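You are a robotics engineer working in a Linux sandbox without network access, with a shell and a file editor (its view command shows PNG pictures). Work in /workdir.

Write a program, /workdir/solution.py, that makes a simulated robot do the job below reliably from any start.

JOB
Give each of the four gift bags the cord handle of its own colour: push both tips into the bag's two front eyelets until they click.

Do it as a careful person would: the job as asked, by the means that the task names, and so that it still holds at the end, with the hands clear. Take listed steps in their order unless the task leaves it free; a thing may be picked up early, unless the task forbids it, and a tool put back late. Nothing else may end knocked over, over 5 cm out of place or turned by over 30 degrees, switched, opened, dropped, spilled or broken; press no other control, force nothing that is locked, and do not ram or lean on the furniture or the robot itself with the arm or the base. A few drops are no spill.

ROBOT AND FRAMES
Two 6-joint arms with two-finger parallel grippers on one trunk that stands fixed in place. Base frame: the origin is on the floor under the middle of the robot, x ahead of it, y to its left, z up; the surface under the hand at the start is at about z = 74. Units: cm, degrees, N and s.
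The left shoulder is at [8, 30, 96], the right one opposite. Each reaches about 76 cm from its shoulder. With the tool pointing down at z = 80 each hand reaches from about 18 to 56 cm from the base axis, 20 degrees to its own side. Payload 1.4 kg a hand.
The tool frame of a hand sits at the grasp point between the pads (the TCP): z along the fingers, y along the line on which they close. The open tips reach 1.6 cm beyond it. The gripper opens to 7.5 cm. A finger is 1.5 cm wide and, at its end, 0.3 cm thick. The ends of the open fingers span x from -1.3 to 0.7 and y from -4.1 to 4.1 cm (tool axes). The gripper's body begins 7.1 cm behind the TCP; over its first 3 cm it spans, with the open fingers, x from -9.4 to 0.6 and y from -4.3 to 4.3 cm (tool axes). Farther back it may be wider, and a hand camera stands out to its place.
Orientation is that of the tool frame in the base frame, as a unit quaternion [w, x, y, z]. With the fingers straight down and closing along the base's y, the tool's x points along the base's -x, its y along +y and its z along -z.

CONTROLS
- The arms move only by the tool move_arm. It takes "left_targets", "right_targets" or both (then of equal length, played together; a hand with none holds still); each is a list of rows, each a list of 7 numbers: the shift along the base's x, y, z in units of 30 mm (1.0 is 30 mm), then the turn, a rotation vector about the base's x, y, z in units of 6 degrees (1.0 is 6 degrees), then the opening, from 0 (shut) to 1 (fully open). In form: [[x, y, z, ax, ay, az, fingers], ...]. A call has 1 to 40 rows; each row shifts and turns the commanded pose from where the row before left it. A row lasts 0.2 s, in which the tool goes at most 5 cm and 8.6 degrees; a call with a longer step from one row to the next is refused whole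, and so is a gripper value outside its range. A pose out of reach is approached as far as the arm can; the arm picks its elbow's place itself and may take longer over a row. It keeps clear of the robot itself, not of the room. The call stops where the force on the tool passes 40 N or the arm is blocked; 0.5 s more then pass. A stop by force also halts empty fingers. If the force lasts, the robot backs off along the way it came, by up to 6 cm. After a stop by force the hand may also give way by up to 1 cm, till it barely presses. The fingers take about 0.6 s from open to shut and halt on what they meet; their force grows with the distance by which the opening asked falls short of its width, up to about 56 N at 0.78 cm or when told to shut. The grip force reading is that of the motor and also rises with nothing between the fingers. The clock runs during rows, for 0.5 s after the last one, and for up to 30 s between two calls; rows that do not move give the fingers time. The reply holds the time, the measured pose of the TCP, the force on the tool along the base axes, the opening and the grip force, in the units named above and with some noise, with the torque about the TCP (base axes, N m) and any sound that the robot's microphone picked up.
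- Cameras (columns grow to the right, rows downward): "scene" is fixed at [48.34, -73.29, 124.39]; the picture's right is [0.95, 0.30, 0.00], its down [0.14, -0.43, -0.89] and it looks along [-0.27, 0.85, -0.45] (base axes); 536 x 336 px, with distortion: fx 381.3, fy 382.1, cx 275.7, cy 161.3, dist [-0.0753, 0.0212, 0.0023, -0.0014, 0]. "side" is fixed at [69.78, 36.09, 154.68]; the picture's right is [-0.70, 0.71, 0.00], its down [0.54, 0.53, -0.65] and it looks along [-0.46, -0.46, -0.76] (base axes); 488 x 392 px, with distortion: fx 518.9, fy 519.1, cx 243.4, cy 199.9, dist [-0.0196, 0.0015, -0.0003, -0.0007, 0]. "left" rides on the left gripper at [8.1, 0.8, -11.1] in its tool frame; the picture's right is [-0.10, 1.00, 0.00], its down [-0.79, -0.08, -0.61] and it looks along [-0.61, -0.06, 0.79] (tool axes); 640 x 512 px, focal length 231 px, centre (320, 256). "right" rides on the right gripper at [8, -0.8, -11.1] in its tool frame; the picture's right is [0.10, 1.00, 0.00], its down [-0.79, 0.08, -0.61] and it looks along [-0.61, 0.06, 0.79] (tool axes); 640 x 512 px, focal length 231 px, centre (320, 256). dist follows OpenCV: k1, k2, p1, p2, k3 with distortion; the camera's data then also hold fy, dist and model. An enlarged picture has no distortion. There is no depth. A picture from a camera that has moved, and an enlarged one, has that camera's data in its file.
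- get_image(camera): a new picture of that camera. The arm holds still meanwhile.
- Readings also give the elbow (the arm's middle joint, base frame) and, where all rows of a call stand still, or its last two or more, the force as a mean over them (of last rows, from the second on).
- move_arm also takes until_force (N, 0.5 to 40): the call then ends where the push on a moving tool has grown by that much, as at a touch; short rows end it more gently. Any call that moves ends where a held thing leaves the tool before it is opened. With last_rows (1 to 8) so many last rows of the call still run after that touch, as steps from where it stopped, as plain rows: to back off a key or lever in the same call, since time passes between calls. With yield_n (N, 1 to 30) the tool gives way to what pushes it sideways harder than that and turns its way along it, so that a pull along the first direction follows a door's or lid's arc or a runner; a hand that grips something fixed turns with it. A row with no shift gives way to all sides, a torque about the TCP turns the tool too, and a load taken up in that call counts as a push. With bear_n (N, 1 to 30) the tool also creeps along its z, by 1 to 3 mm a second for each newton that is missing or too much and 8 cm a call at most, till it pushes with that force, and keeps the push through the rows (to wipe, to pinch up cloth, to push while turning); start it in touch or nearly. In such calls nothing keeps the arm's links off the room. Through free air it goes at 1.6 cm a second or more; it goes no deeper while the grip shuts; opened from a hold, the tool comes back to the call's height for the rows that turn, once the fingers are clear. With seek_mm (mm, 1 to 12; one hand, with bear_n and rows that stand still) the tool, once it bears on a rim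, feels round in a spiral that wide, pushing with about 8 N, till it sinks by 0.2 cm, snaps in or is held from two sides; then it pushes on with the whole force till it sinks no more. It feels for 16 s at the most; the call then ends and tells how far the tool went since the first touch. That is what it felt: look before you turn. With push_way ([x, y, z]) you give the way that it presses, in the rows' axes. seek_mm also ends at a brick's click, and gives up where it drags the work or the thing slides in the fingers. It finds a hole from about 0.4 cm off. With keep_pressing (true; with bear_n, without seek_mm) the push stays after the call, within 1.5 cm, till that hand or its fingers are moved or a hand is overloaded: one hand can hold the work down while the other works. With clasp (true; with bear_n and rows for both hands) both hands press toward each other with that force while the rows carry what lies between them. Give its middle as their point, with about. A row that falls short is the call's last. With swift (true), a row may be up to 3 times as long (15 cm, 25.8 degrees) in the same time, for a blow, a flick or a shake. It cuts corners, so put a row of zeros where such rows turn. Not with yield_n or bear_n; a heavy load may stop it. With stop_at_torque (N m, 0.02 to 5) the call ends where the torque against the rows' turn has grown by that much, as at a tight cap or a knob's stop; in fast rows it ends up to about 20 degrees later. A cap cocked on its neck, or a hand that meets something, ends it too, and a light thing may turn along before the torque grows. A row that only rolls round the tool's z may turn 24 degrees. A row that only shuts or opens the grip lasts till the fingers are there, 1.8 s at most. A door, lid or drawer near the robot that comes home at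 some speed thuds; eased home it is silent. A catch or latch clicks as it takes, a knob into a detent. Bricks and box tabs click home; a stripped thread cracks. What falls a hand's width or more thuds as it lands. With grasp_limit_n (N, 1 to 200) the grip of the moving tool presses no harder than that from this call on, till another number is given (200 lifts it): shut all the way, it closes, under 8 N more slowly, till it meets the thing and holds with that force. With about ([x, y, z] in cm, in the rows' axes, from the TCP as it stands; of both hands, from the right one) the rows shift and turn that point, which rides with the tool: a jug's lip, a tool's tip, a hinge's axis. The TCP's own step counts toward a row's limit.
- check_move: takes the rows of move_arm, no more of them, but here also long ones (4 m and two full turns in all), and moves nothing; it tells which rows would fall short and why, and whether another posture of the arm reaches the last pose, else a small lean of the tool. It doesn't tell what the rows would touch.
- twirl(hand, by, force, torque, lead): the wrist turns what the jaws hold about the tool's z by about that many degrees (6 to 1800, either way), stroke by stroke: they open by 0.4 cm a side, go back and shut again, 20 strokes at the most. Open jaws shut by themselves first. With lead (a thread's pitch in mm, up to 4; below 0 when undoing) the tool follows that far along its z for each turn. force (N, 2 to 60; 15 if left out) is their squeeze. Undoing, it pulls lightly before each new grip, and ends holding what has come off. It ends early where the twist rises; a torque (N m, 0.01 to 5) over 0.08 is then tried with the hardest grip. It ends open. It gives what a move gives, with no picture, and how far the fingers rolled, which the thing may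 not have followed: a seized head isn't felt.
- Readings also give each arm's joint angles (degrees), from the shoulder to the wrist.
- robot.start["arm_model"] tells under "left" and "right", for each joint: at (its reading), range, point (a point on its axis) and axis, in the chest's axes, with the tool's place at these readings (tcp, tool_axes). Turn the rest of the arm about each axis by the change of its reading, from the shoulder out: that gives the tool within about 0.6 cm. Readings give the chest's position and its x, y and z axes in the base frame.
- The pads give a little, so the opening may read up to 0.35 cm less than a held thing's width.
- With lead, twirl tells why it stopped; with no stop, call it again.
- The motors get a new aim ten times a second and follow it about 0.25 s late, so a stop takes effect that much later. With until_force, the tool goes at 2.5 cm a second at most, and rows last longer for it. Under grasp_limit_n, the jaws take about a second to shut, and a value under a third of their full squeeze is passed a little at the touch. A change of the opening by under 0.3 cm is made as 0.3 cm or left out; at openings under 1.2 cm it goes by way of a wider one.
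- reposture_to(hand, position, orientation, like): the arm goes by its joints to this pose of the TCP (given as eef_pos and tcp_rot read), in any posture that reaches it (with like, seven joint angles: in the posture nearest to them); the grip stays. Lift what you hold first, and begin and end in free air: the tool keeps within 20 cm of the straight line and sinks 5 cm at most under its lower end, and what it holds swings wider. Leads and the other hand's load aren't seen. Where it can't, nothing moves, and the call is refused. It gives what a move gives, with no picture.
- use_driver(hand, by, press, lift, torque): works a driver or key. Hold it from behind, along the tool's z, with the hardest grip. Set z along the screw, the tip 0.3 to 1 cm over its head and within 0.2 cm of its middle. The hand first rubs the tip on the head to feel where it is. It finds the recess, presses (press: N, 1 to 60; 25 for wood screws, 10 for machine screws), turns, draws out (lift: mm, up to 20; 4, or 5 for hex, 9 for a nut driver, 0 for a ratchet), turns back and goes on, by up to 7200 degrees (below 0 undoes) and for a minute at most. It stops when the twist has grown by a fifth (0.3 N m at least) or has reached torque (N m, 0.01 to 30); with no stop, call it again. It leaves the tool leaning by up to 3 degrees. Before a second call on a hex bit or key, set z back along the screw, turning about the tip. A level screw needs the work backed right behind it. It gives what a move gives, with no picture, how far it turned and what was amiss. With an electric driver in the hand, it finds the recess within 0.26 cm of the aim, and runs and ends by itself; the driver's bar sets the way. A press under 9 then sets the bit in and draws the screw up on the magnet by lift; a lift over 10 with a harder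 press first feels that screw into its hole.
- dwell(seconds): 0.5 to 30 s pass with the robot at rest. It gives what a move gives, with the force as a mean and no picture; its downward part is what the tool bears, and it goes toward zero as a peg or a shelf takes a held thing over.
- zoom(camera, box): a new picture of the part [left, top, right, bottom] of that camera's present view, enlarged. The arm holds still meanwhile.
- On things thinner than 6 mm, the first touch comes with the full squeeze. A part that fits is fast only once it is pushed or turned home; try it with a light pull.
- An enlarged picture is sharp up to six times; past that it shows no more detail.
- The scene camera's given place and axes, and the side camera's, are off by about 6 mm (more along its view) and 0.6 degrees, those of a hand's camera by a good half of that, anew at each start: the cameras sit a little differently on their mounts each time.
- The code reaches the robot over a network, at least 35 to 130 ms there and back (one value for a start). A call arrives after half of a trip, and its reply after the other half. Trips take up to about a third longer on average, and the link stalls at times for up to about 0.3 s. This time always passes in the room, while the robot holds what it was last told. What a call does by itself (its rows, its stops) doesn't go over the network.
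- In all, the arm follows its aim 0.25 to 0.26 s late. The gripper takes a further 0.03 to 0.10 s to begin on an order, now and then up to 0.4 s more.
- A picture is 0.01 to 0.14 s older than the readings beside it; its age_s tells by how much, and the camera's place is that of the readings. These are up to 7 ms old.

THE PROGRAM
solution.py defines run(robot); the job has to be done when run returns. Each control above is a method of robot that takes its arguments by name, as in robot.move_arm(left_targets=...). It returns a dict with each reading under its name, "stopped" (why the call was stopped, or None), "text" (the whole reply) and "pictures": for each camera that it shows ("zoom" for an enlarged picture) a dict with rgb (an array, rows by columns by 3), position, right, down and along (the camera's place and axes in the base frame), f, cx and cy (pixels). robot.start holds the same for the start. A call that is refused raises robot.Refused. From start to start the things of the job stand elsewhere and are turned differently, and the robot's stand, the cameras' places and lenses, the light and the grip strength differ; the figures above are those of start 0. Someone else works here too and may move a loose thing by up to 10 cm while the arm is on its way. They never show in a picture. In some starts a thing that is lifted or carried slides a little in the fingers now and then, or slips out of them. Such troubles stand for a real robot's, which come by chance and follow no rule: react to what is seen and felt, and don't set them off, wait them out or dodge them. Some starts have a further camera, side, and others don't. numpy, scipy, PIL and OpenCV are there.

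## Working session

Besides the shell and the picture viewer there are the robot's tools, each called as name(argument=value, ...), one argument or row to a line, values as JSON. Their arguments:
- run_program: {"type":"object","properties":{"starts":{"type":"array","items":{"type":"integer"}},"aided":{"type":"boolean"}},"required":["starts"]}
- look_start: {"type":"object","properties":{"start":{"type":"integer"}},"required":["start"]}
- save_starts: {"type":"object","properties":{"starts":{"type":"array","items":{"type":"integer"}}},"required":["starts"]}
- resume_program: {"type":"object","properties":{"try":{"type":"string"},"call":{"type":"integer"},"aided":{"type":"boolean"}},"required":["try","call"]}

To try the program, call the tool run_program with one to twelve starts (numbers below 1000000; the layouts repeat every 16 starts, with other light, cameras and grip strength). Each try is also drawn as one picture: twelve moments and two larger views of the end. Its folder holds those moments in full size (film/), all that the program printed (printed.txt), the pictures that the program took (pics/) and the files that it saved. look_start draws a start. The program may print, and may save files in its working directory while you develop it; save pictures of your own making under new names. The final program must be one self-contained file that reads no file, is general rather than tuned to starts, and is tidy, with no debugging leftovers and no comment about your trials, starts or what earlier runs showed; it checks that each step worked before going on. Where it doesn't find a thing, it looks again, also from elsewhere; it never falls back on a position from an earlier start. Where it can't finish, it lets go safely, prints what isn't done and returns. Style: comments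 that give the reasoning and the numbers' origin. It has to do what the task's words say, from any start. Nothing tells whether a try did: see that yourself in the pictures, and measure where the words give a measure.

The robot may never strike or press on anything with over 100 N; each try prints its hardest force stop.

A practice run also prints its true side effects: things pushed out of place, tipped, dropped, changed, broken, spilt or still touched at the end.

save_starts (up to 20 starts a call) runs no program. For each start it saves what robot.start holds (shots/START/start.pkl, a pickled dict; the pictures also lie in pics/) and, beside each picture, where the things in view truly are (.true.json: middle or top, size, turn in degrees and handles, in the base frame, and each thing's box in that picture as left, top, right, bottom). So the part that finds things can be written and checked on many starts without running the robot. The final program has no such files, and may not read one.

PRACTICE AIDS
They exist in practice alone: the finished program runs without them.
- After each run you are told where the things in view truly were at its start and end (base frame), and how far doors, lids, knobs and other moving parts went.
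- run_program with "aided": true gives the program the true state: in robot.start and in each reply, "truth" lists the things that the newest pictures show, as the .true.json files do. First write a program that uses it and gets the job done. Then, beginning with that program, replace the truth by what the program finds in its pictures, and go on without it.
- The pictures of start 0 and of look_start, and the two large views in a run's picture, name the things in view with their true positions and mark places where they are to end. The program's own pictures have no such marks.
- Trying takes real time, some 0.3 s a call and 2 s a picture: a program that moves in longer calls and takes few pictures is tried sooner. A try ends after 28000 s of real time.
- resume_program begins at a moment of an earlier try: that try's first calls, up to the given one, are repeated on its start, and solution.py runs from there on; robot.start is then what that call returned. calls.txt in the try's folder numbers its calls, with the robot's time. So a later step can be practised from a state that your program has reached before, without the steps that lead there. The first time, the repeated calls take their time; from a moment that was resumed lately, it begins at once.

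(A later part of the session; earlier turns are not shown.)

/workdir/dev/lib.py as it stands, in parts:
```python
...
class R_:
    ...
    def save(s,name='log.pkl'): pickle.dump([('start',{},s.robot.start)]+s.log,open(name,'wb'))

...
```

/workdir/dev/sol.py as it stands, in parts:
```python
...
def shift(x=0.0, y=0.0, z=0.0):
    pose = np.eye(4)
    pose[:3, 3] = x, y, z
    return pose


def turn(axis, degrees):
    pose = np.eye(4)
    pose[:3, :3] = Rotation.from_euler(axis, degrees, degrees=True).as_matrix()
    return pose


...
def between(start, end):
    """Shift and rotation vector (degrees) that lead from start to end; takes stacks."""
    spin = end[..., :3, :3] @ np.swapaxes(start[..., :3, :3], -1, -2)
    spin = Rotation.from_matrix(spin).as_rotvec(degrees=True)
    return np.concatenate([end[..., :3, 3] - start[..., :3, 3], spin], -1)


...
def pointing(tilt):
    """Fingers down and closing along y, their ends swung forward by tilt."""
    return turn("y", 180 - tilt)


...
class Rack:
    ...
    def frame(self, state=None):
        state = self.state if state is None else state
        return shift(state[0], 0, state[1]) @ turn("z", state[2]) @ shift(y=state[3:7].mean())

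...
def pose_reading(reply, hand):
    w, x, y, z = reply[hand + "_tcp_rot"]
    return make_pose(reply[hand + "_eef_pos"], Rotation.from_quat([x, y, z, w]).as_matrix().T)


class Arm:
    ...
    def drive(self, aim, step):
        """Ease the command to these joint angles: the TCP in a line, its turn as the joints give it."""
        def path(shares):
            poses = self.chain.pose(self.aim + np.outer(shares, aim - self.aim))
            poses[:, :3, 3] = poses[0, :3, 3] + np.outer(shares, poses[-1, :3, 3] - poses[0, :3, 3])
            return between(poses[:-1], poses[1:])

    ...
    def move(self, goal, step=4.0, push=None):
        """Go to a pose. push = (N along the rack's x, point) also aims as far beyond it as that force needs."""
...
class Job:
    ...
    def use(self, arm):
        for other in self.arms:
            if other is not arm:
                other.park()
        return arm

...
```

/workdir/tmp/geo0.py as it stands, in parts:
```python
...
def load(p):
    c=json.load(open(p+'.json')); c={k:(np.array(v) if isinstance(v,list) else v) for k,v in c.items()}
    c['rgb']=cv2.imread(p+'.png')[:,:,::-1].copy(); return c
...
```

```bash
cd /workdir; awk '$1>=19' runs/015_start0/notes.txt | grep -v marks | cut -c1-200; echo; tail -22 runs/015_start1/notes.txt | cut -c1-220; echo;  awk '$1>=30' runs/015_start2/notes.txt | grep -v marks | cut -c1-200
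```

```text
19 move right [-8.77  6.53  5.49] [ 0.41  0.5   0.4   0.44 -0.71  0.31] [ 0.14  0.11 -0.94 -0.07  0.05 -0.26] [ 1.  1.  1. -1.  1.  1.] [ 1.  -1.6  1.5]
21 hover [-0.17 -0.02  0.05  0.72] 0.02
22 move right [-8.92  6.46  2.74] [-0.07 -0.11 -0.11 -0.07  0.08  0.31] [-0.1   0.02  0.34 -0.35 -0.25 -0.34] [ 1.  1.  1. -1. -1. -1.] [ 1.2 -0.5  1.9]
23 move right [-8.92  6.46  1.54] [-0.12 -0.06 -0.23 -0.14  0.2  -0.2 ] [ 0.09  0.29  0.08 -0.05  0.14  0.27] [-0.83  1.    1.   -1.   -1.   -1.  ] [-0.7  0.5  1.6]
24 shut 1.03
25 move right [-9.29  6.51  5.75] [-0.21  0.04  0.09  0.01  0.27  0.14] [ 0.17 -0.33  0.1   0.45 -0.14  0.15] [ 1. -1. -1.  1.  1.  1.] [ 1.2 -1.5 -1.9]
26 move right [-7.64  6.47 28.62] [ 0.2   0.2  -1.17 -1.45  1.   -0.07] [ 0.12  1.9  -0.31  0.16  0.34  0.02] [ 1. -1. -1.  1.  1.  1.] [-1.8 -1.8 -1.9]
27 move right [ -5.44 -22.91  28.62] [-0.2  -0.15 -0.41  0.    0.72 -0.2 ] [-0.26  0.12  0.48  0.12 -0.   -0.07] [-1. -1.  1. -1. -1. -1.] [2.7 0.7 1.3]
28 snap hang | [ -6.3 -21.3   6.3] 163 3 | [ -3.8 -22.4  28.1] 0 91
29 move right [ -5.44 -22.91  25.62] [-0.02  0.05  0.01  0.05 -0.01  0.05] [ 0.05 -0.04  0.02  0.02 -0.04  0.03] [-1.    0.14  1.   -1.   -0.03 -0.58] [1.2 1.  1. ]
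30 snap touch | [ -6.4 -22.4   2.9] 164 1 | [ -4.  -22.6  24.7] 0 90
31 move right [-11.44 -22.91  19.62] [-0.13 -0.   -0.27  0.17  0.33 -0.27] [-0.04  0.09  0.42 -0.18  0.04  0.27] [-1. -1.  1. -1. -1. -1.] [2.4 1.2 1.2]
32 snap laid | [ -8.3 -22.1   0.6] 169 90 | [ -9.9 -22.5  19. ] 0 90
33 move right [ -7.09 -16.4   17.2 ] [ 0.02 -0.12  0.36  0.02 -0.64 -0.02] [-0.23 -0.77  0.11 -0.   -0.1  -0.22] [ 1.  1.  1. -1.  1.  1.] [-0.2 -1.3  2.3]
34 held [-0.17  0.03 -0.16 17.9   0.13] 0.09
35 move right [ -4.9  -16.4   12.42] [ 0.09  0.05 -0.1  -0.42  0.51 -0.07] [ 0.27  0.62 -0.72  0.68  0.47  0.05] [-1.    1.   -1.    1.   -1.    0.75] [-2.8  0.1 -0.3]
36 servo True [-2.06  0.32  0.31]
37 move right [ -3.9  -16.4   12.42] [-0.2  -0.09 -0.1  -0.08 -0.2   0.02] [-0.06 -0.37  0.82 -0.64  0.03 -0.13] [-1.  1. -1.  1.  1. -1.] [-1.6  0.2  0.7]
38 servo True [-0.81  0.18  0.09]
39 move right [ -3.4  -16.39  12.42] [-0.12 -0.02 -0.14  0.12 -0.05 -0.19] [-0.01 -0.09  0.51 -0.47  0.03  0.21] [-1.    1.   -1.   -1.    0.93 -1.  ] [-2.7  0.9  0.6]
40 servo True [-0.4   0.03  0.1 ]
41 move right [ -3.3  -16.39  12.42] [-0.1  -0.05 -0.07 -0.07  0.48 -0.18] [-0.02  0.11 -0.21  0.6   0.1   0.12] [-0.06  0.58  1.   -1.    0.82  1.  ] [0.  0.4 2.3]
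42 servo True [-0.25  0.03  0.13]
43 move right [ -3.3  -16.39  12.42] [ 0.01 -0.02 -0.02  0.04  0.03 -0.2 ] [-0.01  0.05 -0.03  0.02  0.08  0.17] [-0.06  0.81 -1.    1.    0.29  1.  ] [-2.6 -0.7  0. ]
44 servo True [-0.4   0.    0.02]
45 snap standoff | [ -8.3 -22.1   0.6] 169 90 | [ -2.  -16.4  11.3] 0 90
46 move right [ -2.6  -16.39  12.42] [ 0.11  0.03 -0.2   0.17 -0.13 -0.04] [-0.04  0.43  0.11 -0.68 -0.11  0.1 ] [-1.    1.   -1.    1.   -0.66  0.6 ] [-5.6  0.6  1.8]
46 snap contact [ 0.19 -0.03  0.19] | [ -8.3 -22.1   0.6] 169 90 | [ -1.5 -16.4  11.4] 0 86
47 move right [ -1.9  -16.39  12.42] [ 0.33  0.05 -0.28  0.13  0.09  0.06] [-0.08  1.06 -0.56 -0.44 -0.2  -0.02] [-1.    1.   -1.   -1.   -1.   -0.32] [-16.1  -0.2   3.3]
47 snap push 8 0 [ 0.67 -0.05  0.29] False | [ -8.3 -22.1   0.6] 169 90 | [ -1.2 -16.4  11.4] 0 86
48 move right [ -1.9  -16.39  12.42] [ 0.14  0.06 -0.36  0.08  0.45  0.17] [-0.05  0.95 -0.44 -0.09 -0.25 -0.07] [-0.69  1.   -1.   -1.   -1.   -0.2 ] [-19.9  -0.5   3.7]
48 snap push 14 0 [ 0.87 -0.07  0.38] False | [ -8.3 -22.1   0.6] 169 90 | [ -1.1 -16.4  11.4] 0 86
49 move right [ -1.9  -16.55  12.41] [ 0.01  0.1  -0.33  0.85 -0.08  0.03] [-0.24  0.45  0.5  -1.11 -0.81  0.34] [-1.  1.  1. -1. -1.  1.] [-13.    0.8   2.9]
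49 snap push 14 8 [ 0.99 -0.12  0.32] False | [ -8.3 -22.1   0.6] 169 90 | [ -1.  -16.4  11.4] 0 86
50 >> ['heard: snap'] None
50 move right [ -1.9  -16.24  12.41] [-0.18  0.01 -0.28 -0.61  1.05  0.01] [ 0.25  0.59 -0.54  1.1   0.44 -0.05] [ 1.  1. -1.  1.  1. -1.] [-18.   -1.2  -0.3]
50 snap push 14 -8 [1.2  0.   0.33] True | [ -8.3 -22.1   0.6] 169 90 | [ -0.7 -16.4  11.3] 0 88
51 move right [ -1.9  -16.39  12.42] [-0.29  0.05 -0.29  0.62  0.6   0.01] [-0.17  0.05  0.4   0.08 -0.66  0.32] [-1.   -1.    1.   -0.76 -1.    1.  ] [-11.8   1.    0.8]
52 move right [ -1.9  -16.39  12.42] [ 0.03  0.03 -0.06  0.17 -0.13 -0.04] [-0.01  0.07  0.14 -0.36 -0.09  0.12] [-1.    0.46  1.    0.68 -1.    1.  ] [-2.2  1.1  3.4]
54 move right [ -5.95 -16.38  16.48] [-0.05  0.16  0.03  0.09  0.23  0.04] [ 0.25  0.04 -0.24  0.44  0.04  0.25] [ 1. -1.  1.  1.  1.  1.] [ 2.5  0.3 -0.1]
55 snap released | [ -8.3 -22.1   0.6] 169 90 | [ -0.7 -16.4  11.3] 0 90
56 move right [-13.   -18.89  17.5 ] [ 0.13 -0.04  0.06  0.04 -0.61  0.12] [-0.09 -0.32  0.21 -0.51 -0.03 -0.21] [-1.  1. -1.  1. -1. -1.] [-3.5 -0.9 -1.4]
57 scan -18.89 True {'red': [array([-10.24,  -4.88,  15.63]), array([-11.42,  -0.01,  14.26])], 'yellow': [array([-14.97,  13.23, -22.24]), array([-13.21,  17.95, -20.38])], 'green': [array([ -8.78, -
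57 grasp green right 0.0 [ -8.78 -21.97]
58 move right [ -9.54 -21.81   5.49] [ 0.07  0.01  0.01 -0.11 -0.24  0.23] [ 0.03  0.09  0.08 -0.44 -0.04 -0.23] [-1.  1.  1. -1.  1.  1.] [-0.4  0.6  2.3]
60 hover [-0.21  0.    0.16  0.58] 0.01
61 move right [ -9.76 -21.78   2.86] [ 0.1  -0.09  0.01 -0.12  0.    0.04] [-0.16  0.12 -0.23  0.08 -0.03 -0.23] [-1.  1.  1. -1. -1. -1.] [0.8 0.7 1.6]
62 move right [ -9.76 -21.78   1.66] [-0.05  0.02 -0.11  0.04  0.13 -0.02] [ 0.02  0.25  0.01 -0.12 -0.    0.06] [-1.    1.    0.34 -1.   -0.26 -1.  ] [-1.3  0.5  1.9]
63 shut 1.05
64 move right [-10.07 -21.82   5.78] [ 0.08 -0.05 -0.09 -0.1   0.15 -0.04] [-0.06  0.4  -0.26  0.01  0.05 -0.08] [ 0.24 -1.   -1.    1.    0.15  0.18] [-0.1 -0.3 -2.7]
65 move right [ -7.15 -21.4   17.07] [ 0.15  0.02  0.19  0.21 -0.24  0.33] [-0.23  0.03 -0.33  0.07 -0.58 -0.16] [-1. -1. -1.  1. -1. -1.] [ 0.3  0.6 -2.7]
66 held [-0.23  0.04 -0.29 18.02 -0.08] 0.1
67 move right [ -4.99 -21.4   12.3 ] [-0.16 -0.04 -0.1   0.15  0.13 -0.51] [-0.03 -0.14  0.34 -0.07  0.2   0.46] [-0.35  1.   -1.    1.   -1.   -1.  ] [-3.2  0.7  0.2]
68 servo True [-1.88 -0.13  0.07]
69 move right [ -3.99 -21.39  12.3 ] [ 0.15 -0.04  0.16 -0.11 -0.38  0.12] [-0.05 -0.1  -0.11 -0.17 -0.03 -0.2 ] [ 1.    1.   -1.   -0.31  1.    1.  ] [-3.2 -0.2  0.6]
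70 servo True [-1.2  -0.1  -0.21]
71 move right [ -3.49 -21.39  12.3 ] [-0.05  0.02 -0.01  0.04  0.07 -0.04] [ 0.03 -0.06  0.06  0.07  0.02  0.08] [ 1.    1.   -1.   -0.36  1.   -0.09] [-2.8 -0.9  0.2]
72 servo True [-0.44  0.01  0.  ]
73 snap standoff | [ -2.  -21.4  11.2] 180 90 | [ -0.7 -16.4  11.3] 0 90
74 move right [ -2.69 -21.39  12.3 ] [ 0.2   0.1  -0.2   0.06 -0.11  0.13] [ 0.14  0.62 -0.13 -0.6  -0.04  0.04] [-0.52  1.   -1.    1.   -1.   -0.03] [-6.   0.6  2.3]
74 snap contact [ 0.1  -0.11  0.19] | [ -1.5 -21.4  11.3] 180 90 | [ -0.7 -16.4  11.3] 0 90
75 move right [ -1.99 -21.39  12.3 ] [ 0.37 -0.04 -0.27  0.03 -0.11 -0.13] [-0.05  1.05 -0.46 -0.7   0.03  0.08] [ 1.    1.   -1.   -1.   -0.28  0.45] [-17.3  -0.4   5.3]
75 snap push 8 0 [0.63 0.04 0.26] False | [ -1.2 -21.4  11.3] 180 89 | [ -0.7 -16.4  11.3] 0 90
76 move right [ -1.99 -21.39  12.3 ] [ 0.19  0.12 -0.37  0.16  0.26  0.17] [ 0.11  0.99 -0.32 -0.41 -0.16  0.05] [-0.4   1.   -1.   -1.    0.22  0.66] [-21.7  -0.9   3.2]
76 snap push 14 0 [ 0.81 -0.13  0.39] False | [ -1.1 -21.4  11.3] 180 89 | [ -0.7 -16.4  11.3] 0 90
77 move right [ -1.99 -21.53  12.29] [ 0.13  0.21 -0.38  0.4   0.23  0.1 ] [ 0.19  0.88 -0.13 -0.54 -0.24  0.32] [-1.  1. -1. -1. -1.  1.] [-20.5   0.3   3.4]
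77 snap push 14 8 [ 0.87 -0.23  0.39] False | [ -1.1 -21.4  11.3] 180 89 | [ -0.7 -16.4  11.3] 0 90
78 >> ['heard: snap'] None
78 move right [ -1.99 -21.25  12.29] [-0.16  0.01 -0.34 -0.23  0.64 -0.1 ] [0.14 0.46 0.03 0.17 0.3  0.06] [ 1.    1.    0.35 -1.    1.   -1.  ] [-15.3  -0.7   2.3]
78 snap push 14 -8 [1.17 0.   0.37] True | [ -0.8 -21.4  11.3] 180 91 | [ -0.7 -16.4  11.3] 0 90
79 move right [ -1.99 -21.39  12.3 ] [-0.19  0.16 -0.26  0.78  0.66 -0.21] [-0.04  0.27 -0.01  0.4  -0.48  0.63] [-1.    0.98  0.09  1.   -1.    1.  ] [-19.6  -0.5   6.7]
80 move right [ -1.99 -21.39  12.3 ] [ 0.1   0.09 -0.08  0.21 -0.11  0.06] [ 0.05  0.26 -0.02 -0.34 -0.17  0.12] [-0.35  1.   -0.07  1.   -1.    1.  ] [-8.1 -0.5  4.3]
82 move right [ -6.13 -21.5   16.4 ] [-0.19 -0.03  0.12 -0.21 -0.01 -0.08] [ 0.06 -0.55  0.22  0.32  0.25 -0.03] [-0.77 -1.    1.    1.   -0.49 -0.59] [ 2.8  0.2 -0.2]
83 snap released | [ -0.7 -21.4  11.3] 180 92 | [ -0.7 -16.4  11.3] 0 90
83 grasp yellow left 0.0 [-14.97  13.23]
83 landing 0.0 [-10.    10.29] 0
84 move right [-20.26 -28.87  26.88] [ 0.23  0.09 -0.03  0.02 -0.5   0.25] [ 0.27 -0.03  0.01 -0.45 -0.16  0.02] [-1.  1. -1.  1.  1. -1.] [-2.4  1.2 -2.4]
85 move left [-15.69  13.52   5.49] [ 0.85 -4.13 -2.35 -5.03 -4.01 -2.98] [  3.44   8.48   0.04 -14.75  -0.1    0.63] [ 1.  1.  1. -1.  1.  1.] [ 0.8 -0.3  1.6]
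87 hover [-0.44  0.08 -0.03  1.21] 0.0
88 move left [-16.08  13.75   2.67] [ 0.14 -4.02 -5.19 -5.05 -3.73 -1.75] [  4.48  14.18   1.94 -21.55   1.02   2.73] [ 1.  1.  1. -1.  1.  1.] [-0.1  0.4  1.5]
89 move left [-16.08  13.75   1.47] [ 0.15 -4.03 -6.38 -5.05 -3.73 -1.75] [  4.48  17.07   2.13 -24.62   1.02   2.73] [ 1.  1.  1. -1.  1.  1.] [0.5 0.3 2. ]
90 move left [-16.08  13.75   1.47] [ 0.16 -4.03 -6.37 -5.05 -3.73 -1.75] [  4.47  17.07   2.11 -24.59   1.01   2.72] [ 1.  1.  1. -1.  1.  1.] [-0.1  0.3  1.7]
91 move left [-16.08  13.75   1.47] [ 0.18 -4.04 -6.36 -5.05 -3.73 -1.74] [  4.45  17.09   2.05 -24.56   1.01   2.71] [ 1.  1.  1. -1.  1.  1.] [-0.6 -0.6  1.4]
92 shut 0.0
92 EXC orkdir/dev/sol.py", line 821, in run
    job.work()
    ~~~~~~~~^^
  File "/workdir/dev/sol.py", line 816, in work
    self.next_step(colour)
    ~~~~~~~~~~~~~~^^^^^^^^
  File "/workdir/dev/wrap.py", line 40, in s2
    def s2(j,c): j.colour=c; return step(j,c)
                                    ~~~~^^^^^
  File "/workdir/dev/sol.py", line 801, in next_step
    held = self.pick(arm, colour, tip, grip)
  File "/workdir/dev/sol.py", line 714, in pick
    self.check_grip(arm, colour)
    ~~~~~~~~~~~~~~~^^^^^^^^^^^^^
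  File "/workdir/dev/sol.py", line 720, in check_grip
    raise Trouble(f"the {arm.hand} hand doesn't hold the {colour} tip")
sol.Trouble: the left hand doesn't hold the yellow tip

21 marks 9 0.07 [-0.2   0.18  0.13 -0.02  0.01 -0.08]
22 hover [-0.11  0.01  0.05 -0.34] 0.0
23 move left [ -7.63 -11.93   2.75] [-0.12 -0.03 -0.1  -0.13  0.26  0.23] [ 0.07  0.08 -0.01  0.11 -0.06  0.43] [ 1.  1.  1. -1. -1. -1.] [-0.4 -0.6  1.2]
24 move left [ -7.63 -11.93   1.55] [-0.04 -0.03 -0.04  0.02  0.23  0.16] [ 0.02  0.16 -0.33  0.4  -0.04  0.27] [ 0.55  1.    1.   -1.   -0.51  1.  ] [-0.4 -0.9  1.5]
25 shut 1.03
26 move left [ -8.08 -11.92   5.58] [ 0.28 -0.36  1.41 -1.66 -1.21  0.4 ] [ 0.04 -1.73  0.73 -0.95  0.34  0.32] [ 1. -1. -1.  1.  1.  1.] [ 0.5  1.2 -1.7]
26 EXC wrap.py", line 40, in s2
    def s2(j,c): j.colour=c; return step(j,c)
                                    ~~~~^^^^^
  File "/workdir/dev/sol.py", line 802, in next_step
    self.lay_other(arm, colour, held, landing)
    ~~~~~~~~~~~~~~^^^^^^^^^^^^^^^^^^^^^^^^^^^^
  File "/workdir/dev/sol.py", line 730, in lay_other
    carry(-7, arm.pose()[1, 3], self.HANG + 3, 3)
    ~~~~~^^^^^^^^^^^^^^^^^^^^^^^^^^^^^^^^^^^^^^^^
  File "/workdir/dev/sol.py", line 725, in carry
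    arm.move(shift(x, y, z) @ inv(held), step)
    ~~~~~~~~^^^^^^^^^^^^^^^^^^^^^^^^^^^^^^^^^^
  File "/workdir/dev/sol.py", line 504, in move
    raise Trouble(f"the {self.hand} arm can't reach")
sol.Trouble: the left arm can't reach


30 move right [ -5.65 -14.86  25.54] [-0.08  0.03  0.19  0.07 -0.29 -0.14] [ 0.18 -0.33  0.03  0.09  0.26  0.23] [-1.   1.   1.  -1.  -1.  -0.7] [-0.2  1.6  1. ]
31 snap touch | [ -6.9 -14.3   2.7] 156 1 | [ -4.4 -14.5  24.5] 1 90
32 move right [-11.65 -14.86  19.54] [-0.08  0.08 -0.36  0.06  0.24 -0.08] [ 0.15  0.34  0.44 -0.49 -0.03  0.32] [ 1. -1.  1. -1.  1.  1.] [2.5 0.9 1.5]
33 snap laid | [ -8.1 -15.8   0.6] 229 90 | [-10.3 -14.8  18.9] 0 90
34 move right [ -7.27 -21.36  17.07] [ 0.2   0.07 -0.11 -0.17  0.23  0.16] [-0.08  0.77 -0.46 -0.11 -0.15 -0.21] [-1. -1.  1. -1. -1. -1.] [1.6 1.2 0.1]
35 held [-0.13  0.02 -0.2  16.71 -0.47] 0.09
36 move right [ -5.11 -21.36  12.34] [ 0.1  -0.01  0.25 -0.04 -0.35  0.14] [-0.03 -0.33 -0.11  0.08  0.01 -0.23] [-1.  1. -1.  1. -1.  1.] [-3.  -0.9 -0.5]
37 servo True [-2.16  0.44 -0.08]
38 move right [ -4.11 -21.37  12.34] [-0.08 -0.07 -0.02 -0.2   0.07 -0.08] [ 0.03 -0.11  0.12  0.11  0.2  -0.02] [-1.    1.   -1.    0.65 -1.   -1.  ] [-3.1 -0.7 -0.5]
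39 servo True [-0.93  0.08  0.04]
40 move right [ -3.61 -21.38  12.34] [ 0.    0.19 -0.07  0.25  0.08  0.16] [ 0.17  0.19 -0.08 -0.08 -0.2   0.17] [-1.   1.  -1.   1.   0.9 -1. ] [-3.4 -0.4 -0.5]
41 servo True [-0.5  -0.12  0.08]
42 move right [ -3.51 -21.38  12.34] [-0.01 -0.18  0.13 -0.1  -0.12 -0.25] [-0.19 -0.31  0.08  0.14  0.14 -0.04] [ 0.89  1.   -1.    0.43 -0.05  0.72] [-1.9 -2.4 -0.6]
43 servo True [-0.37 -0.08 -0.11]
44 move right [ -3.51 -21.38  12.34] [-0.02  0.06  0.05 -0.01 -0.02  0.02] [ 0.13 -0.07 -0.04  0.11  0.08  0.08] [ 0.88 -1.    0.49  0.36 -0.13  0.65] [ 0.6  0.6 -0.6]
45 servo True [-0.37 -0.06 -0.1 ]
46 move right [ -3.51 -21.38  12.34] [-0.03  0.04  0.07  0.09 -0.05 -0.01] [ 0.05 -0.17  0.04  0.07 -0.02  0.09] [ 0.65 -1.   -0.08  1.   -0.33  0.05] [ 0.9 -0.1 -1.8]
47 servo True [-0.37 -0.06 -0.09]
48 move right [ -3.51 -21.38  12.34] [-0.03  0.04  0.08  0.05 -0.05  0.09] [ 0.06 -0.18  0.03  0.08 -0.05 -0.01] [ 0.61 -1.    0.08  0.92 -0.29  0.05] [ 1.2 -0.3 -0.8]
49 servo True [-0.37 -0.05 -0.08]
50 snap standoff | [ -7.9 -16.    0.6] 44 90 | [ -2.1 -21.4  11.2] 0 90
51 move right [ -2.81 -21.38  12.34] [ 0.13  0.35  0.36  0.58 -0.57  0.29] [ 0.27 -0.42 -0.13 -0.12 -0.31  0.23] [-1.  1. -1.  1. -1. -1.] [-4.4 -1.2  0. ]
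51 snap contact [ 0.16 -0.37 -0.39] | [ -7.9 -16.    0.6] 47 90 | [ -1.7 -21.5  11. ] 0 89
52 move right [ -2.11 -21.38  12.34] [ 0.65  0.42  0.24  0.91 -1.19  0.42] [ 0.03  0.42 -0.46 -1.35 -0.65  0.01] [-0.82  1.   -1.    0.93 -1.   -0.55] [-13.1  -1.5   0.3]
52 snap push 8 0 [ 0.33 -0.46 -0.3 ] False | [ -7.9 -16.    0.6] 48 90 | [ -1.7 -21.5  11. ] 0 88
53 move right [ -2.11 -21.38  12.34] [ 0.5   0.46  0.13  0.98 -0.78  0.55] [ 0.06  0.45 -0.43 -1.05 -0.86  0.04] [ 0.23  1.   -1.   -1.   -1.    0.1 ] [-18.7  -1.9   0.7]
53 snap push 14 0 [ 0.49 -0.51 -0.17] False | [ -7.9 -16.    0.6] 48 90 | [ -1.7 -21.5  11. ] 0 88
54 move right [ -2.11 -21.53  12.33] [ 0.46  0.5   0.09  0.78 -1.38  0.39] [ 0.38  0.33  0.25 -2.09 -0.35  0.28] [-1. -1.  1. -1. -1.  1.] [-12.7   0.6   3. ]
54 snap push 14 8 [ 0.51 -0.54 -0.16] False | [ -7.9 -16.    0.6] 48 90 | [ -1.7 -21.5  11. ] 0 88
55 move right [ -2.11 -21.24  12.33] [ 0.54  0.46  0.16  0.57 -0.69 -0.03] [ 0.28  0.66 -0.96 -0.4  -0.05  0.44] [ 1.  1. -1.  1.  1. -1.] [-18.7  -2.3   1.3]
55 snap push 14 -8 [ 0.45 -0.47 -0.2 ] False | [ -7.9 -16.    0.6] 48 90 | [ -1.7 -21.5  11. ] 1 89
56 move right [ -2.11 -21.53  12.33] [ 0.36  0.49  0.02  1.22 -1.13  0.56] [ 0.12  0.29  0.41 -2.06 -0.99  0.26] [-1. -1.  1. -1. -1.  1.] [-14.9   0.5   2.4]
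56 snap push 17 8 [ 0.62 -0.54 -0.08] False | [ -7.9 -16.    0.6] 48 90 | [ -1.7 -21.5  11. ] 0 88
57 move right [ -2.11 -21.24  12.33] [ 0.48  0.48  0.14  0.49 -0.31  0.16] [ 0.29  0.73 -1.2   0.12 -0.2   0.33] [ 1.  1. -1.  1.  1. -1.] [-21.4  -3.    1.1]
57 snap push 17 -8 [ 0.52 -0.5  -0.16] False | [ -7.9 -16.    0.6] 48 90 | [ -1.7 -21.5  10.9] 1 89
58 move right [ -2.11 -21.53  12.33] [ 0.32  0.52 -0.02  1.33 -1.27  0.59] [ 0.15  0.21  0.72 -2.46 -1.05  0.3 ] [-1. -1.  1. -1. -1.  1.] [-16.5   0.9   1.1]
58 snap push 20 8 [ 0.66 -0.57 -0.05] False | [ -7.9 -16.    0.6] 48 90 | [ -1.7 -21.5  11. ] 0 88
59 move right [ -2.11 -21.24  12.33] [ 0.42  0.46  0.12  0.38 -0.06  0.1 ] [ 0.31  0.79 -1.33  0.48 -0.14  0.39] [ 1.  1. -1.  1.  1. -1.] [-25.7  -3.5   2. ]
59 snap push 20 -8 [ 0.58 -0.47 -0.12] False | [ -7.9 -16.    0.6] 48 90 | [ -1.7 -21.5  10.9] 1 89
60 >> ['stopped in row 6 (right hand): the arm was blocked; the commanded pose is now the measured one'] stopped in row 6 (right hand): the arm was blocked; the commanded pose is now the measured one
60 EXC dev/sol.py", line 777, in fit_tip
    arm.move(pin_at(1, turn("x", roll)), 2, (force, eyelet()))
    ~~~~~~~~^^^^^^^^^^^^^^^^^^^^^^^^^^^^^^^^^^^^^^^^^^^^^^^^^^
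  File "/workdir/dev/sol.py", line 512, in move
    self.drive(aim, step)
    ~~~~~~~~~~^^^^^^^^^^^
  File "/workdir/dev/sol.py", line 497, in drive
    self.play(np.r_[steps / [3, 3, 3, 6, 6, 6], np.zeros((1, 6))])
    ~~~~~~~~~^^^^^^^^^^^^^^^^^^^^^^^^^^^^^^^^^^^^^^^^^^^^^^^^^^^^^
  File "/workdir/dev/sol.py", line 484, in play
    raise Trouble(f"the {self.hand} arm was stopped: {reply['stopped']}")
sol.Trouble: the right arm was stopped: stopped in row 6 (right hand): the arm was blocked; the commanded pose is now the measured one
```

```bash
cd /workdir; ls runs/015_start0/film; python3 - <<'E'
import pickle,numpy as np
from PIL import Image
ims=[]
for s in (0,2):
    for d in pickle.load(open(f'runs/015_start{s}/inhand.pkl','rb')): ims.append(d['rgb'])
Image.fromarray(np.concatenate(ims,1)[::1,::1]).resize((1440,384)).save('tmp/m.png')
L=pickle.load(open('runs/015_start0/log.pkl','rb'))
print(L[-3][2]['text'])
E
```

```text
00_0s.png
01_12s.png
02_23s.png
03_49s.png
04_51s.png
05_61s.png
06_71s.png
07_82s.png
08_94s.png
09_109s.png
10_119s.png
11_131s.png
clock: 128.8
left_eef_pos: [30.82, 8.88, 81.53]
left_tcp_rot: [0.272, 0.156, 0.949, -0.039]
left_wrist_force: [-0.1, 0.3, 1.7]
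left_mean force: [0.2, 0.18, 1.46]
left_wrist_torque: [0.03, 0.07, -0.02]
left_gripper_width: 2.46
left_finger_force: 0.0
left_joint angles: [44.6, 9.5, 0.0, 138.5, 2.9, 103.8, 22.2]
left_elbow: [10.51, 25.5, 122.0]
right_eef_pos: [26.91, -37.91, 100.99]
right_tcp_rot: [-0.007, -0.017, 1.0, 0.011]
right_wrist_force: [-1.5, 0.8, -0.9]
right_mean force: [-1.91, 1.22, -1.23]
right_wrist_torque: [0.01, 0.02, -0.02]
right_gripper_width: 7.51
right_finger_force: 0.1
right_joint angles: [-17.6, -0.3, 0.0, 98.3, 83.2, 89.1, -19.5]
right_elbow: [7.79, -30.6, 122.4]
left joints allow a turn about the tool's z of: [150.0, 0.0]
chest position: [0.01, 0.01, 96.01]
chest axes: [[1.0, 0.0, 0.0], [0.0, 1.0, 0.0], [0.0, 0.0, 1.0]]
```

View /workdir/tmp/m.png

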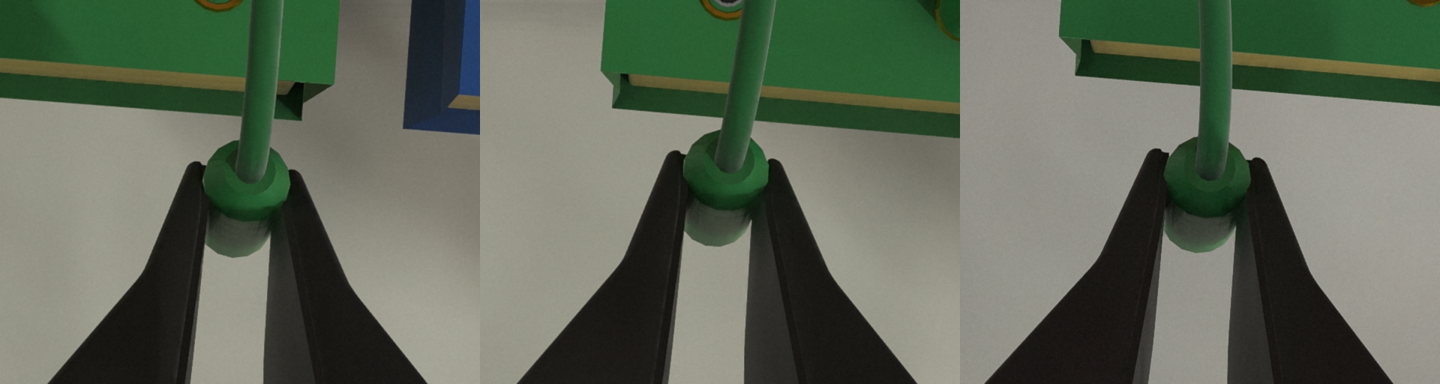

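View /workdir/runs/015_start0/film.png

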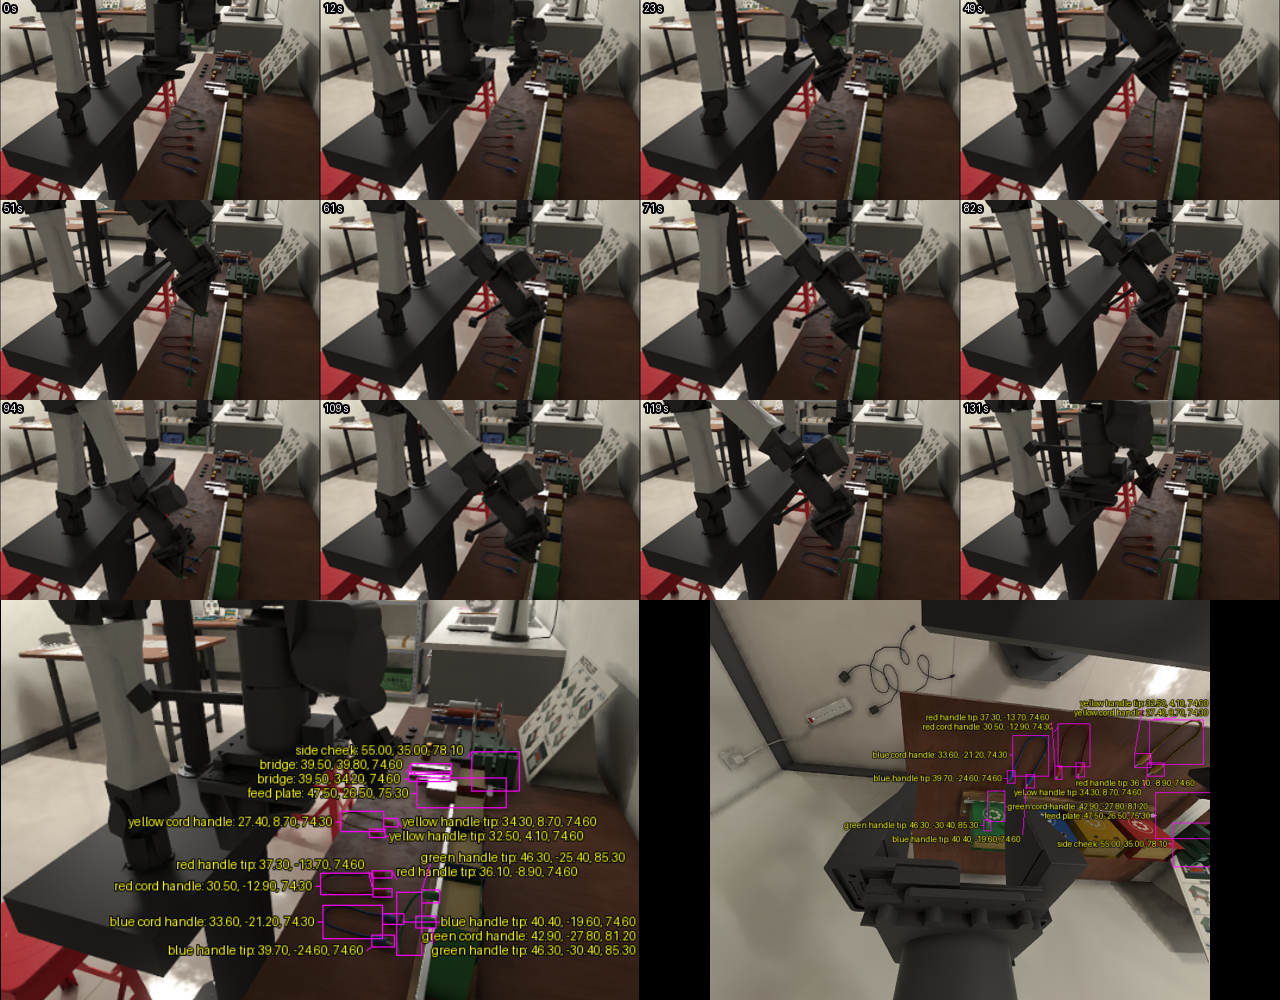

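```bash
cd /workdir; cat solution.py; cat > dev/probe.py <<'E'
import sys,pickle
sys.path.insert(0,'/workdir/dev')
import numpy as np
from sol import *
def run(robot):
    job=Job(robot); out=[]
    for arm in job.arms[:1]:
        start=pose_reading(robot.start,arm.hand)
        for tilt,yaw,y,z in [(40,0,5,75.5),(40,0,15,75.5),(40,0,-5,75.5),(40,0,5,79.5),(40,0,5,84),(40,0,5,88),(40,0,5,94),(30,0,5,75.5),(20,0,5,75.5),(10,0,5,75.5),(0,0,5,75.5),(40,-35,5,75.5),(40,35,5,75.5),(10,0,5,91.5),(10,0,25,91.5),(40,0,25,75.5),(40,0,35,75.5)]:
            P=[shift(x,y,z)@turn('z',yaw)@pointing(tilt) for x in np.arange(42,22,-0.6)]
            P=np.array([start]+P)
            rows=between(P[:-1],P[1:])/[3,3,3,6,6,6]
            r=robot.check_move(left_targets=[[*map(float,w),1.0] for w in rows])
            out.append(((tilt,yaw,y,z),r['text']))
    pickle.dump(out,open('probe.pkl','wb'))
    rng=np.random.default_rng(0); log=[]
    for arm,ys in zip(job.arms,((15,-2),(-28,-8))):
        job.use(arm)
        for y in ys:
            arm.move(inv(job.rack.frame())@shift(42,y,87)@pointing(40))
            base=arm.aim.copy()
            d=np.ones(6)
            for i in range(45):
                d=np.where(rng.random(6)<0.3,-d,d); 
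                d=np.where(np.abs(arm.aim-base)>2.5,-np.sign(arm.aim-base),d)
                arm.drive(arm.aim+d*rng.choice([0.1,0.2,0.3,0.5,0.8,1.5],6),2)
                log.append((arm.hand,y,arm.aim.copy(),arm.q.copy()))
    pickle.dump(log,open('steps.pkl','wb'))
E
cp solution.py dev/wrapsol.py; cat > solution.py <<'E'
import sys; sys.path.insert(0,'/workdir/dev')
from probe import run
E
```

```text
import sys; sys.path.insert(0,'/workdir/dev')
from wrap import run
```

run_program(
  starts=[0],
)

```text
start 0: the program ran to its end; ended at 238 s after 203 calls; force stops 0; side effects: none; picture: runs/016_start0/film.png
truly, at the start (base frame, cm): red cord handle middle [30.5, -12.9, 74.3]; red handle tip middle [36.1, -8.9, 74.6], turned -76.0 degrees; red handle tip middle [37.3, -13.7, 74.6], turned -76.0 degrees; yellow cord handle middle [27.4, 8.7, 74.3]; yellow handle tip middle [34.3, 8.7, 74.6], turned -111.0 degrees; yellow handle tip middle [32.5, 4.1, 74.6], turned -111.0 degrees; blue cord handle middle [33.6, -21.2, 74.3]; blue handle tip middle [40.4, -19.6, 74.6], turned -98.0 degrees; blue handle tip middle [39.7, -24.6, 74.6], turned -98.0 degrees; green cord handle middle [32.6, -1.6, 74.3]; green handle tip middle [38.0, 2.7, 74.6], turned -73.0 degrees; green handle tip middle [39.5, -2.1, 74.6], turned -73.0 degrees; bridge middle [39.5, 34.2, 74.6], turned -90.0 degrees; bridge middle [39.5, 39.8, 74.6], turned -90.0 degrees; feed plate middle [47.5, 26.5, 75.3], turned 0.0 degrees; bearing block middle [37.3, 46.8, 75.3], turned -90.0 degrees
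truly, at the end (base frame, cm): red cord handle middle [30.5, -12.9, 74.3]; red handle tip middle [36.1, -8.9, 74.6], turned -76.0 degrees; red handle tip middle [37.3, -13.7, 74.6], turned -76.0 degrees; yellow cord handle middle [27.4, 8.7, 74.3]; yellow handle tip middle [34.3, 8.7, 74.6], turned -111.0 degrees; yellow handle tip middle [32.5, 4.1, 74.6], turned -111.0 degrees; blue cord handle middle [33.6, -21.2, 74.3]; blue handle tip middle [40.4, -19.6, 74.6], turned -98.0 degrees; blue handle tip middle [39.7, -24.6, 74.6], turned -98.0 degrees; green cord handle middle [32.6, -1.6, 74.3]; green handle tip middle [38.0, 2.7, 74.6], turned -73.0 degrees; green handle tip middle [39.5, -2.1, 74.6], turned -73.0 degrees; bearing block middle [37.3, 46.8, 75.3], turned -90.0 degrees; bridge middle [39.5, 39.8, 74.6], turned -90.0 degrees; bridge middle [39.5, 34.2, 74.6], turned -90.0 degrees; feed plate middle [47.5, 26.5, 75.3], turned 0.0 degrees
```

```bash
cd /workdir; cp dev/wrapsol.py solution.py; python3 - <<'E'
import pickle,numpy as np
np.set_printoptions(precision=2,suppress=True,linewidth=200)
o=pickle.load(open('runs/016_start0/probe.pkl','rb'))
print(o[0][1][:1200])
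for k,t in o: print(k,t[:170].replace('\n',' | '))
L=pickle.load(open('runs/016_start0/steps.pkl','rb'))
for key in sorted({(a,b) for a,b,_,_ in L}):
    A=np.array([l[2] for l in L if l[:2]==key]);Q=np.array([l[3] for l in L if l[:2]==key])
    dq=np.diff(Q,axis=0); lag=(A-Q)[1:]
    print(key)
    for j in range(6):
        p=dq[:,j]>0.08; m=dq[:,j]<-0.08; s=np.abs(dq[:,j])<0.04
        print('  j',j,'+ %.2f %.2f (%d)  - %.2f %.2f (%d)  stuck %.2f..%.2f sd dq %.3f'%(lag[p,j].mean(),lag[p,j].std(),p.sum(),lag[m,j].mean(),lag[m,j].std(),m.sum(),lag[s,j].min(),lag[s,j].max(),dq[s,j].std()))
E
```

```text
left hand would fall short: row 19, 20, 21, 22, 23, 24, 25, 26, 27, 28, 29, 30, 31, 32, 33, 34 (row 19: the arm would meet the robot's body; short by 0.7 cm and 0.0 degrees; no clear posture reaches the last pose from here)
(40, 0, 5, 75.5) left hand would fall short: row 19, 20, 21, 22, 23, 24, 25, 26, 27, 28, 29, 30, 31, 32, 33, 34 (row 19: the arm would meet the robot's body; short by 0.7 cm and 0.0 degre
(40, 0, 15, 75.5) left hand would fall short: row 19, 20, 21, 22, 23, 24, 25, 26, 27, 28, 29, 30, 31, 32, 33, 34 (row 19: the arm would meet the robot's body; short by 0.7 cm and 0.0 degre
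(40, 0, -5, 75.5) left hand would fall short: row 19, 20, 21, 22, 23, 24, 25, 26, 27, 28, 29, 30, 31, 32, 33, 34 (row 19: the arm would meet the robot's body; short by 0.8 cm and 0.0 degre
(40, 0, 5, 79.5) left hand would fall short: row 18, 19, 20, 21, 22, 23, 24, 25, 26, 27, 28, 29, 30, 31, 32, 33, 34 (row 18: the arm would meet the robot's body; short by 0.4 cm and 0.0 d
(40, 0, 5, 84) every row is in reach
(40, 0, 5, 88) every row is in reach
(40, 0, 5, 94) every row is in reach
(30, 0, 5, 75.5) left hand would fall short: row 20, 21, 22, 23, 24, 25, 26, 27, 28, 29, 30, 31, 32, 33, 34 (row 20: the arm would meet the robot's body; short by 0.8 cm and 0.0 degrees; 
(20, 0, 5, 75.5) left hand would fall short: row 22, 23, 24, 25, 26, 27, 28, 29, 30, 31, 32, 33, 34 (row 22: the arm would meet the robot's body; short by 0.9 cm and 0.0 degrees; no clear
(10, 0, 5, 75.5) left hand would fall short: row 24, 25, 26, 27, 28, 29, 30, 31, 32, 33, 34 (row 24: the arm would meet the robot's body; short by 0.3 cm and 0.0 degrees; no clear posture
(0, 0, 5, 75.5) every row is in reach
(40, -35, 5, 75.5) left hand would fall short: row 23, 24, 25, 26, 27, 28, 29, 30, 31, 32, 33, 34 (row 23: the arm would meet the robot's body; short by 0.4 cm and 0.0 degrees; no clear pos
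(40, 35, 5, 75.5) left hand would fall short: row 22, 23, 24, 25, 26, 27, 28, 29, 30, 31, 32, 33, 34 (row 22: the arm would meet the robot's body; short by 0.8 cm and 0.0 degrees; no clear
(10, 0, 5, 91.5) every row is in reach
(10, 0, 25, 91.5) every row is in reach
(40, 0, 25, 75.5) left hand would fall short: row 19, 20, 21, 22, 23, 24, 25, 26, 27, 28, 29, 30, 31, 32, 33, 34 (row 19: the arm would meet the robot's body; short by 0.7 cm and 0.0 degre
(40, 0, 35, 75.5) left hand would fall short: row 19, 20, 21, 22, 23, 24, 25, 26, 27, 28, 29, 30, 31, 32, 33, 34 (row 19: the arm would meet the robot's body; short by 0.7 cm and 0.0 degre
('left', -2)
  j 0 + 0.25 0.13 (18)  - -0.19 0.17 (16)  stuck -0.18..0.12 sd dq 0.025
  j 1 + 0.84 0.73 (18)  - -1.09 0.82 (7)  stuck -1.84..0.80 sd dq 0.021
  j 2 + 0.64 0.61 (13)  - -0.26 0.64 (14)  stuck -0.68..1.00 sd dq 0.034
  j 3 + 0.21 0.59 (17)  - -1.12 0.58 (17)  stuck -1.42..0.81 sd dq 0.002
  j 4 + 0.87 0.42 (15)  - -0.63 0.34 (10)  stuck -0.31..0.50 sd dq 0.021
  j 5 + 0.23 0.38 (14)  - -0.51 0.38 (18)  stuck -0.54..0.61 sd dq 0.019
('left', 15)
  j 0 + 0.15 0.20 (17)  - -0.29 0.13 (16)  stuck -0.55..0.31 sd dq 0.017
  j 1 + 0.88 0.16 (14)  - -1.42 0.39 (8)  stuck -1.43..0.59 sd dq 0.021
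  j 2 + 0.70 0.47 (15)  - -0.37 0.46 (9)  stuck -1.23..1.05 sd dq 0.024
  j 3 + 0.36 0.68 (15)  - -0.64 0.66 (17)  stuck -1.17..0.50 sd dq 0.029
  j 4 + 0.54 0.45 (19)  - -0.40 0.45 (14)  stuck -0.92..0.72 sd dq 0.022
  j 5 + 0.40 0.39 (13)  - -0.55 0.36 (19)  stuck -0.06..0.12 sd dq 0.010
('right', -28)
  j 0 + 0.19 0.18 (19)  - -0.23 0.12 (19)  stuck -0.11..0.05 sd dq 0.014
  j 1 + 0.76 0.17 (6)  - -0.79 0.58 (9)  stuck -1.00..0.80 sd dq 0.014
  j 2 + 0.26 0.59 (14)  - -0.66 0.28 (16)  stuck -0.93..0.24 sd dq 0.028
  j 3 + 0.56 0.48 (13)  - 0.01 0.65 (11)  stuck -0.56..0.72 sd dq 0.019
  j 4 + 0.55 0.17 (19)  - -0.44 0.32 (16)  stuck -0.11..0.96 sd dq 0.024
  j 5 + 0.52 0.51 (14)  - -0.88 0.17 (11)  stuck -0.98..0.82 sd dq 0.017
('right', -8)
  j 0 + 0.29 0.20 (23)  - -0.17 0.21 (16)  stuck -0.25..-0.09 sd dq 0.007
  j 1 + 0.69 0.58 (10)  - -1.06 0.92 (6)  stuck -0.82..0.81 sd dq 0.027
  j 2 + 0.35 0.48 (14)  - -0.45 0.73 (18)  stuck -1.24..0.73 sd dq 0.026
  j 3 + 0.69 0.62 (14)  - -0.58 0.39 (16)  stuck -0.50..0.94 sd dq 0.028
  j 4 + 0.62 0.42 (13)  - -0.33 0.38 (8)  stuck -0.58..0.91 sd dq 0.025
  j 5 + 0.71 0.52 (12)  - -0.71 0.36 (11)  stuck -0.96..0.79 sd dq 0.025
```

```bash
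cd /workdir; cat > tmp/plot.py <<'E'
import numpy as np,cv2
def panel(series,w=400,h=300,xr=None,yr=None,title='',line=False):
    im=np.full((h,w,3),255,np.uint8)
    X=np.concatenate([s[0] for s in series]);Y=np.concatenate([s[1] for s in series])
    xr=xr or (X.min(),X.max()); yr=yr or (Y.min(),Y.max())
    f=lambda x,y:(int(10+(x-xr[0])/(xr[1]-xr[0])*(w-20)),int(h-10-(y-yr[0])/(yr[1]-yr[0])*(h-20)))
    for v in np.arange(np.ceil(yr[0]),yr[1]+1e-9): cv2.line(im,f(xr[0],v),f(xr[1],v),(225,225,225) if v else (120,120,120))
    if xr[1]-xr[0]<15:
        for v in np.arange(np.ceil(xr[0]),xr[1]+1e-9): cv2.line(im,f(v,yr[0]),f(v,yr[1]),(225,225,225) if v else (120,120,120))
    C=[(0,0,220),(220,0,0),(0,150,0),(0,0,0),(200,0,200),(0,160,200)]
    for k,(x,y) in enumerate(series):
        for i in range(len(x)):
            cv2.circle(im,f(x[i],y[i]),2,C[k%6],-1)
            if line and i: cv2.line(im,f(x[i-1],y[i-1]),f(x[i],y[i]),C[k%6])
    cv2.putText(im,title,(12,20),0,0.5,(0,0,0)); return im
E
python3 - <<'E'
import pickle,numpy as np,cv2,sys
sys.path.insert(0,'tmp'); from plot import panel
L=pickle.load(open('runs/016_start0/steps.pkl','rb'))
rows=[]
for key in [('left',15),('right',-8)]:
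    A=np.array([l[2] for l in L if l[:2]==key]);Q=np.array([l[3] for l in L if l[:2]==key])
    n=np.arange(len(A))
    P=[panel([(n,A[:,j]-A[0,j]),(n,Q[:,j]-A[0,j])],500,250,title=f'{key} j{j}',line=True) for j in range(6)]
    rows+= [np.hstack(P[:3]),np.hstack(P[3:])]
cv2.imwrite('tmp/m.png',np.vstack(rows))
E
```

```text
(no output)
```

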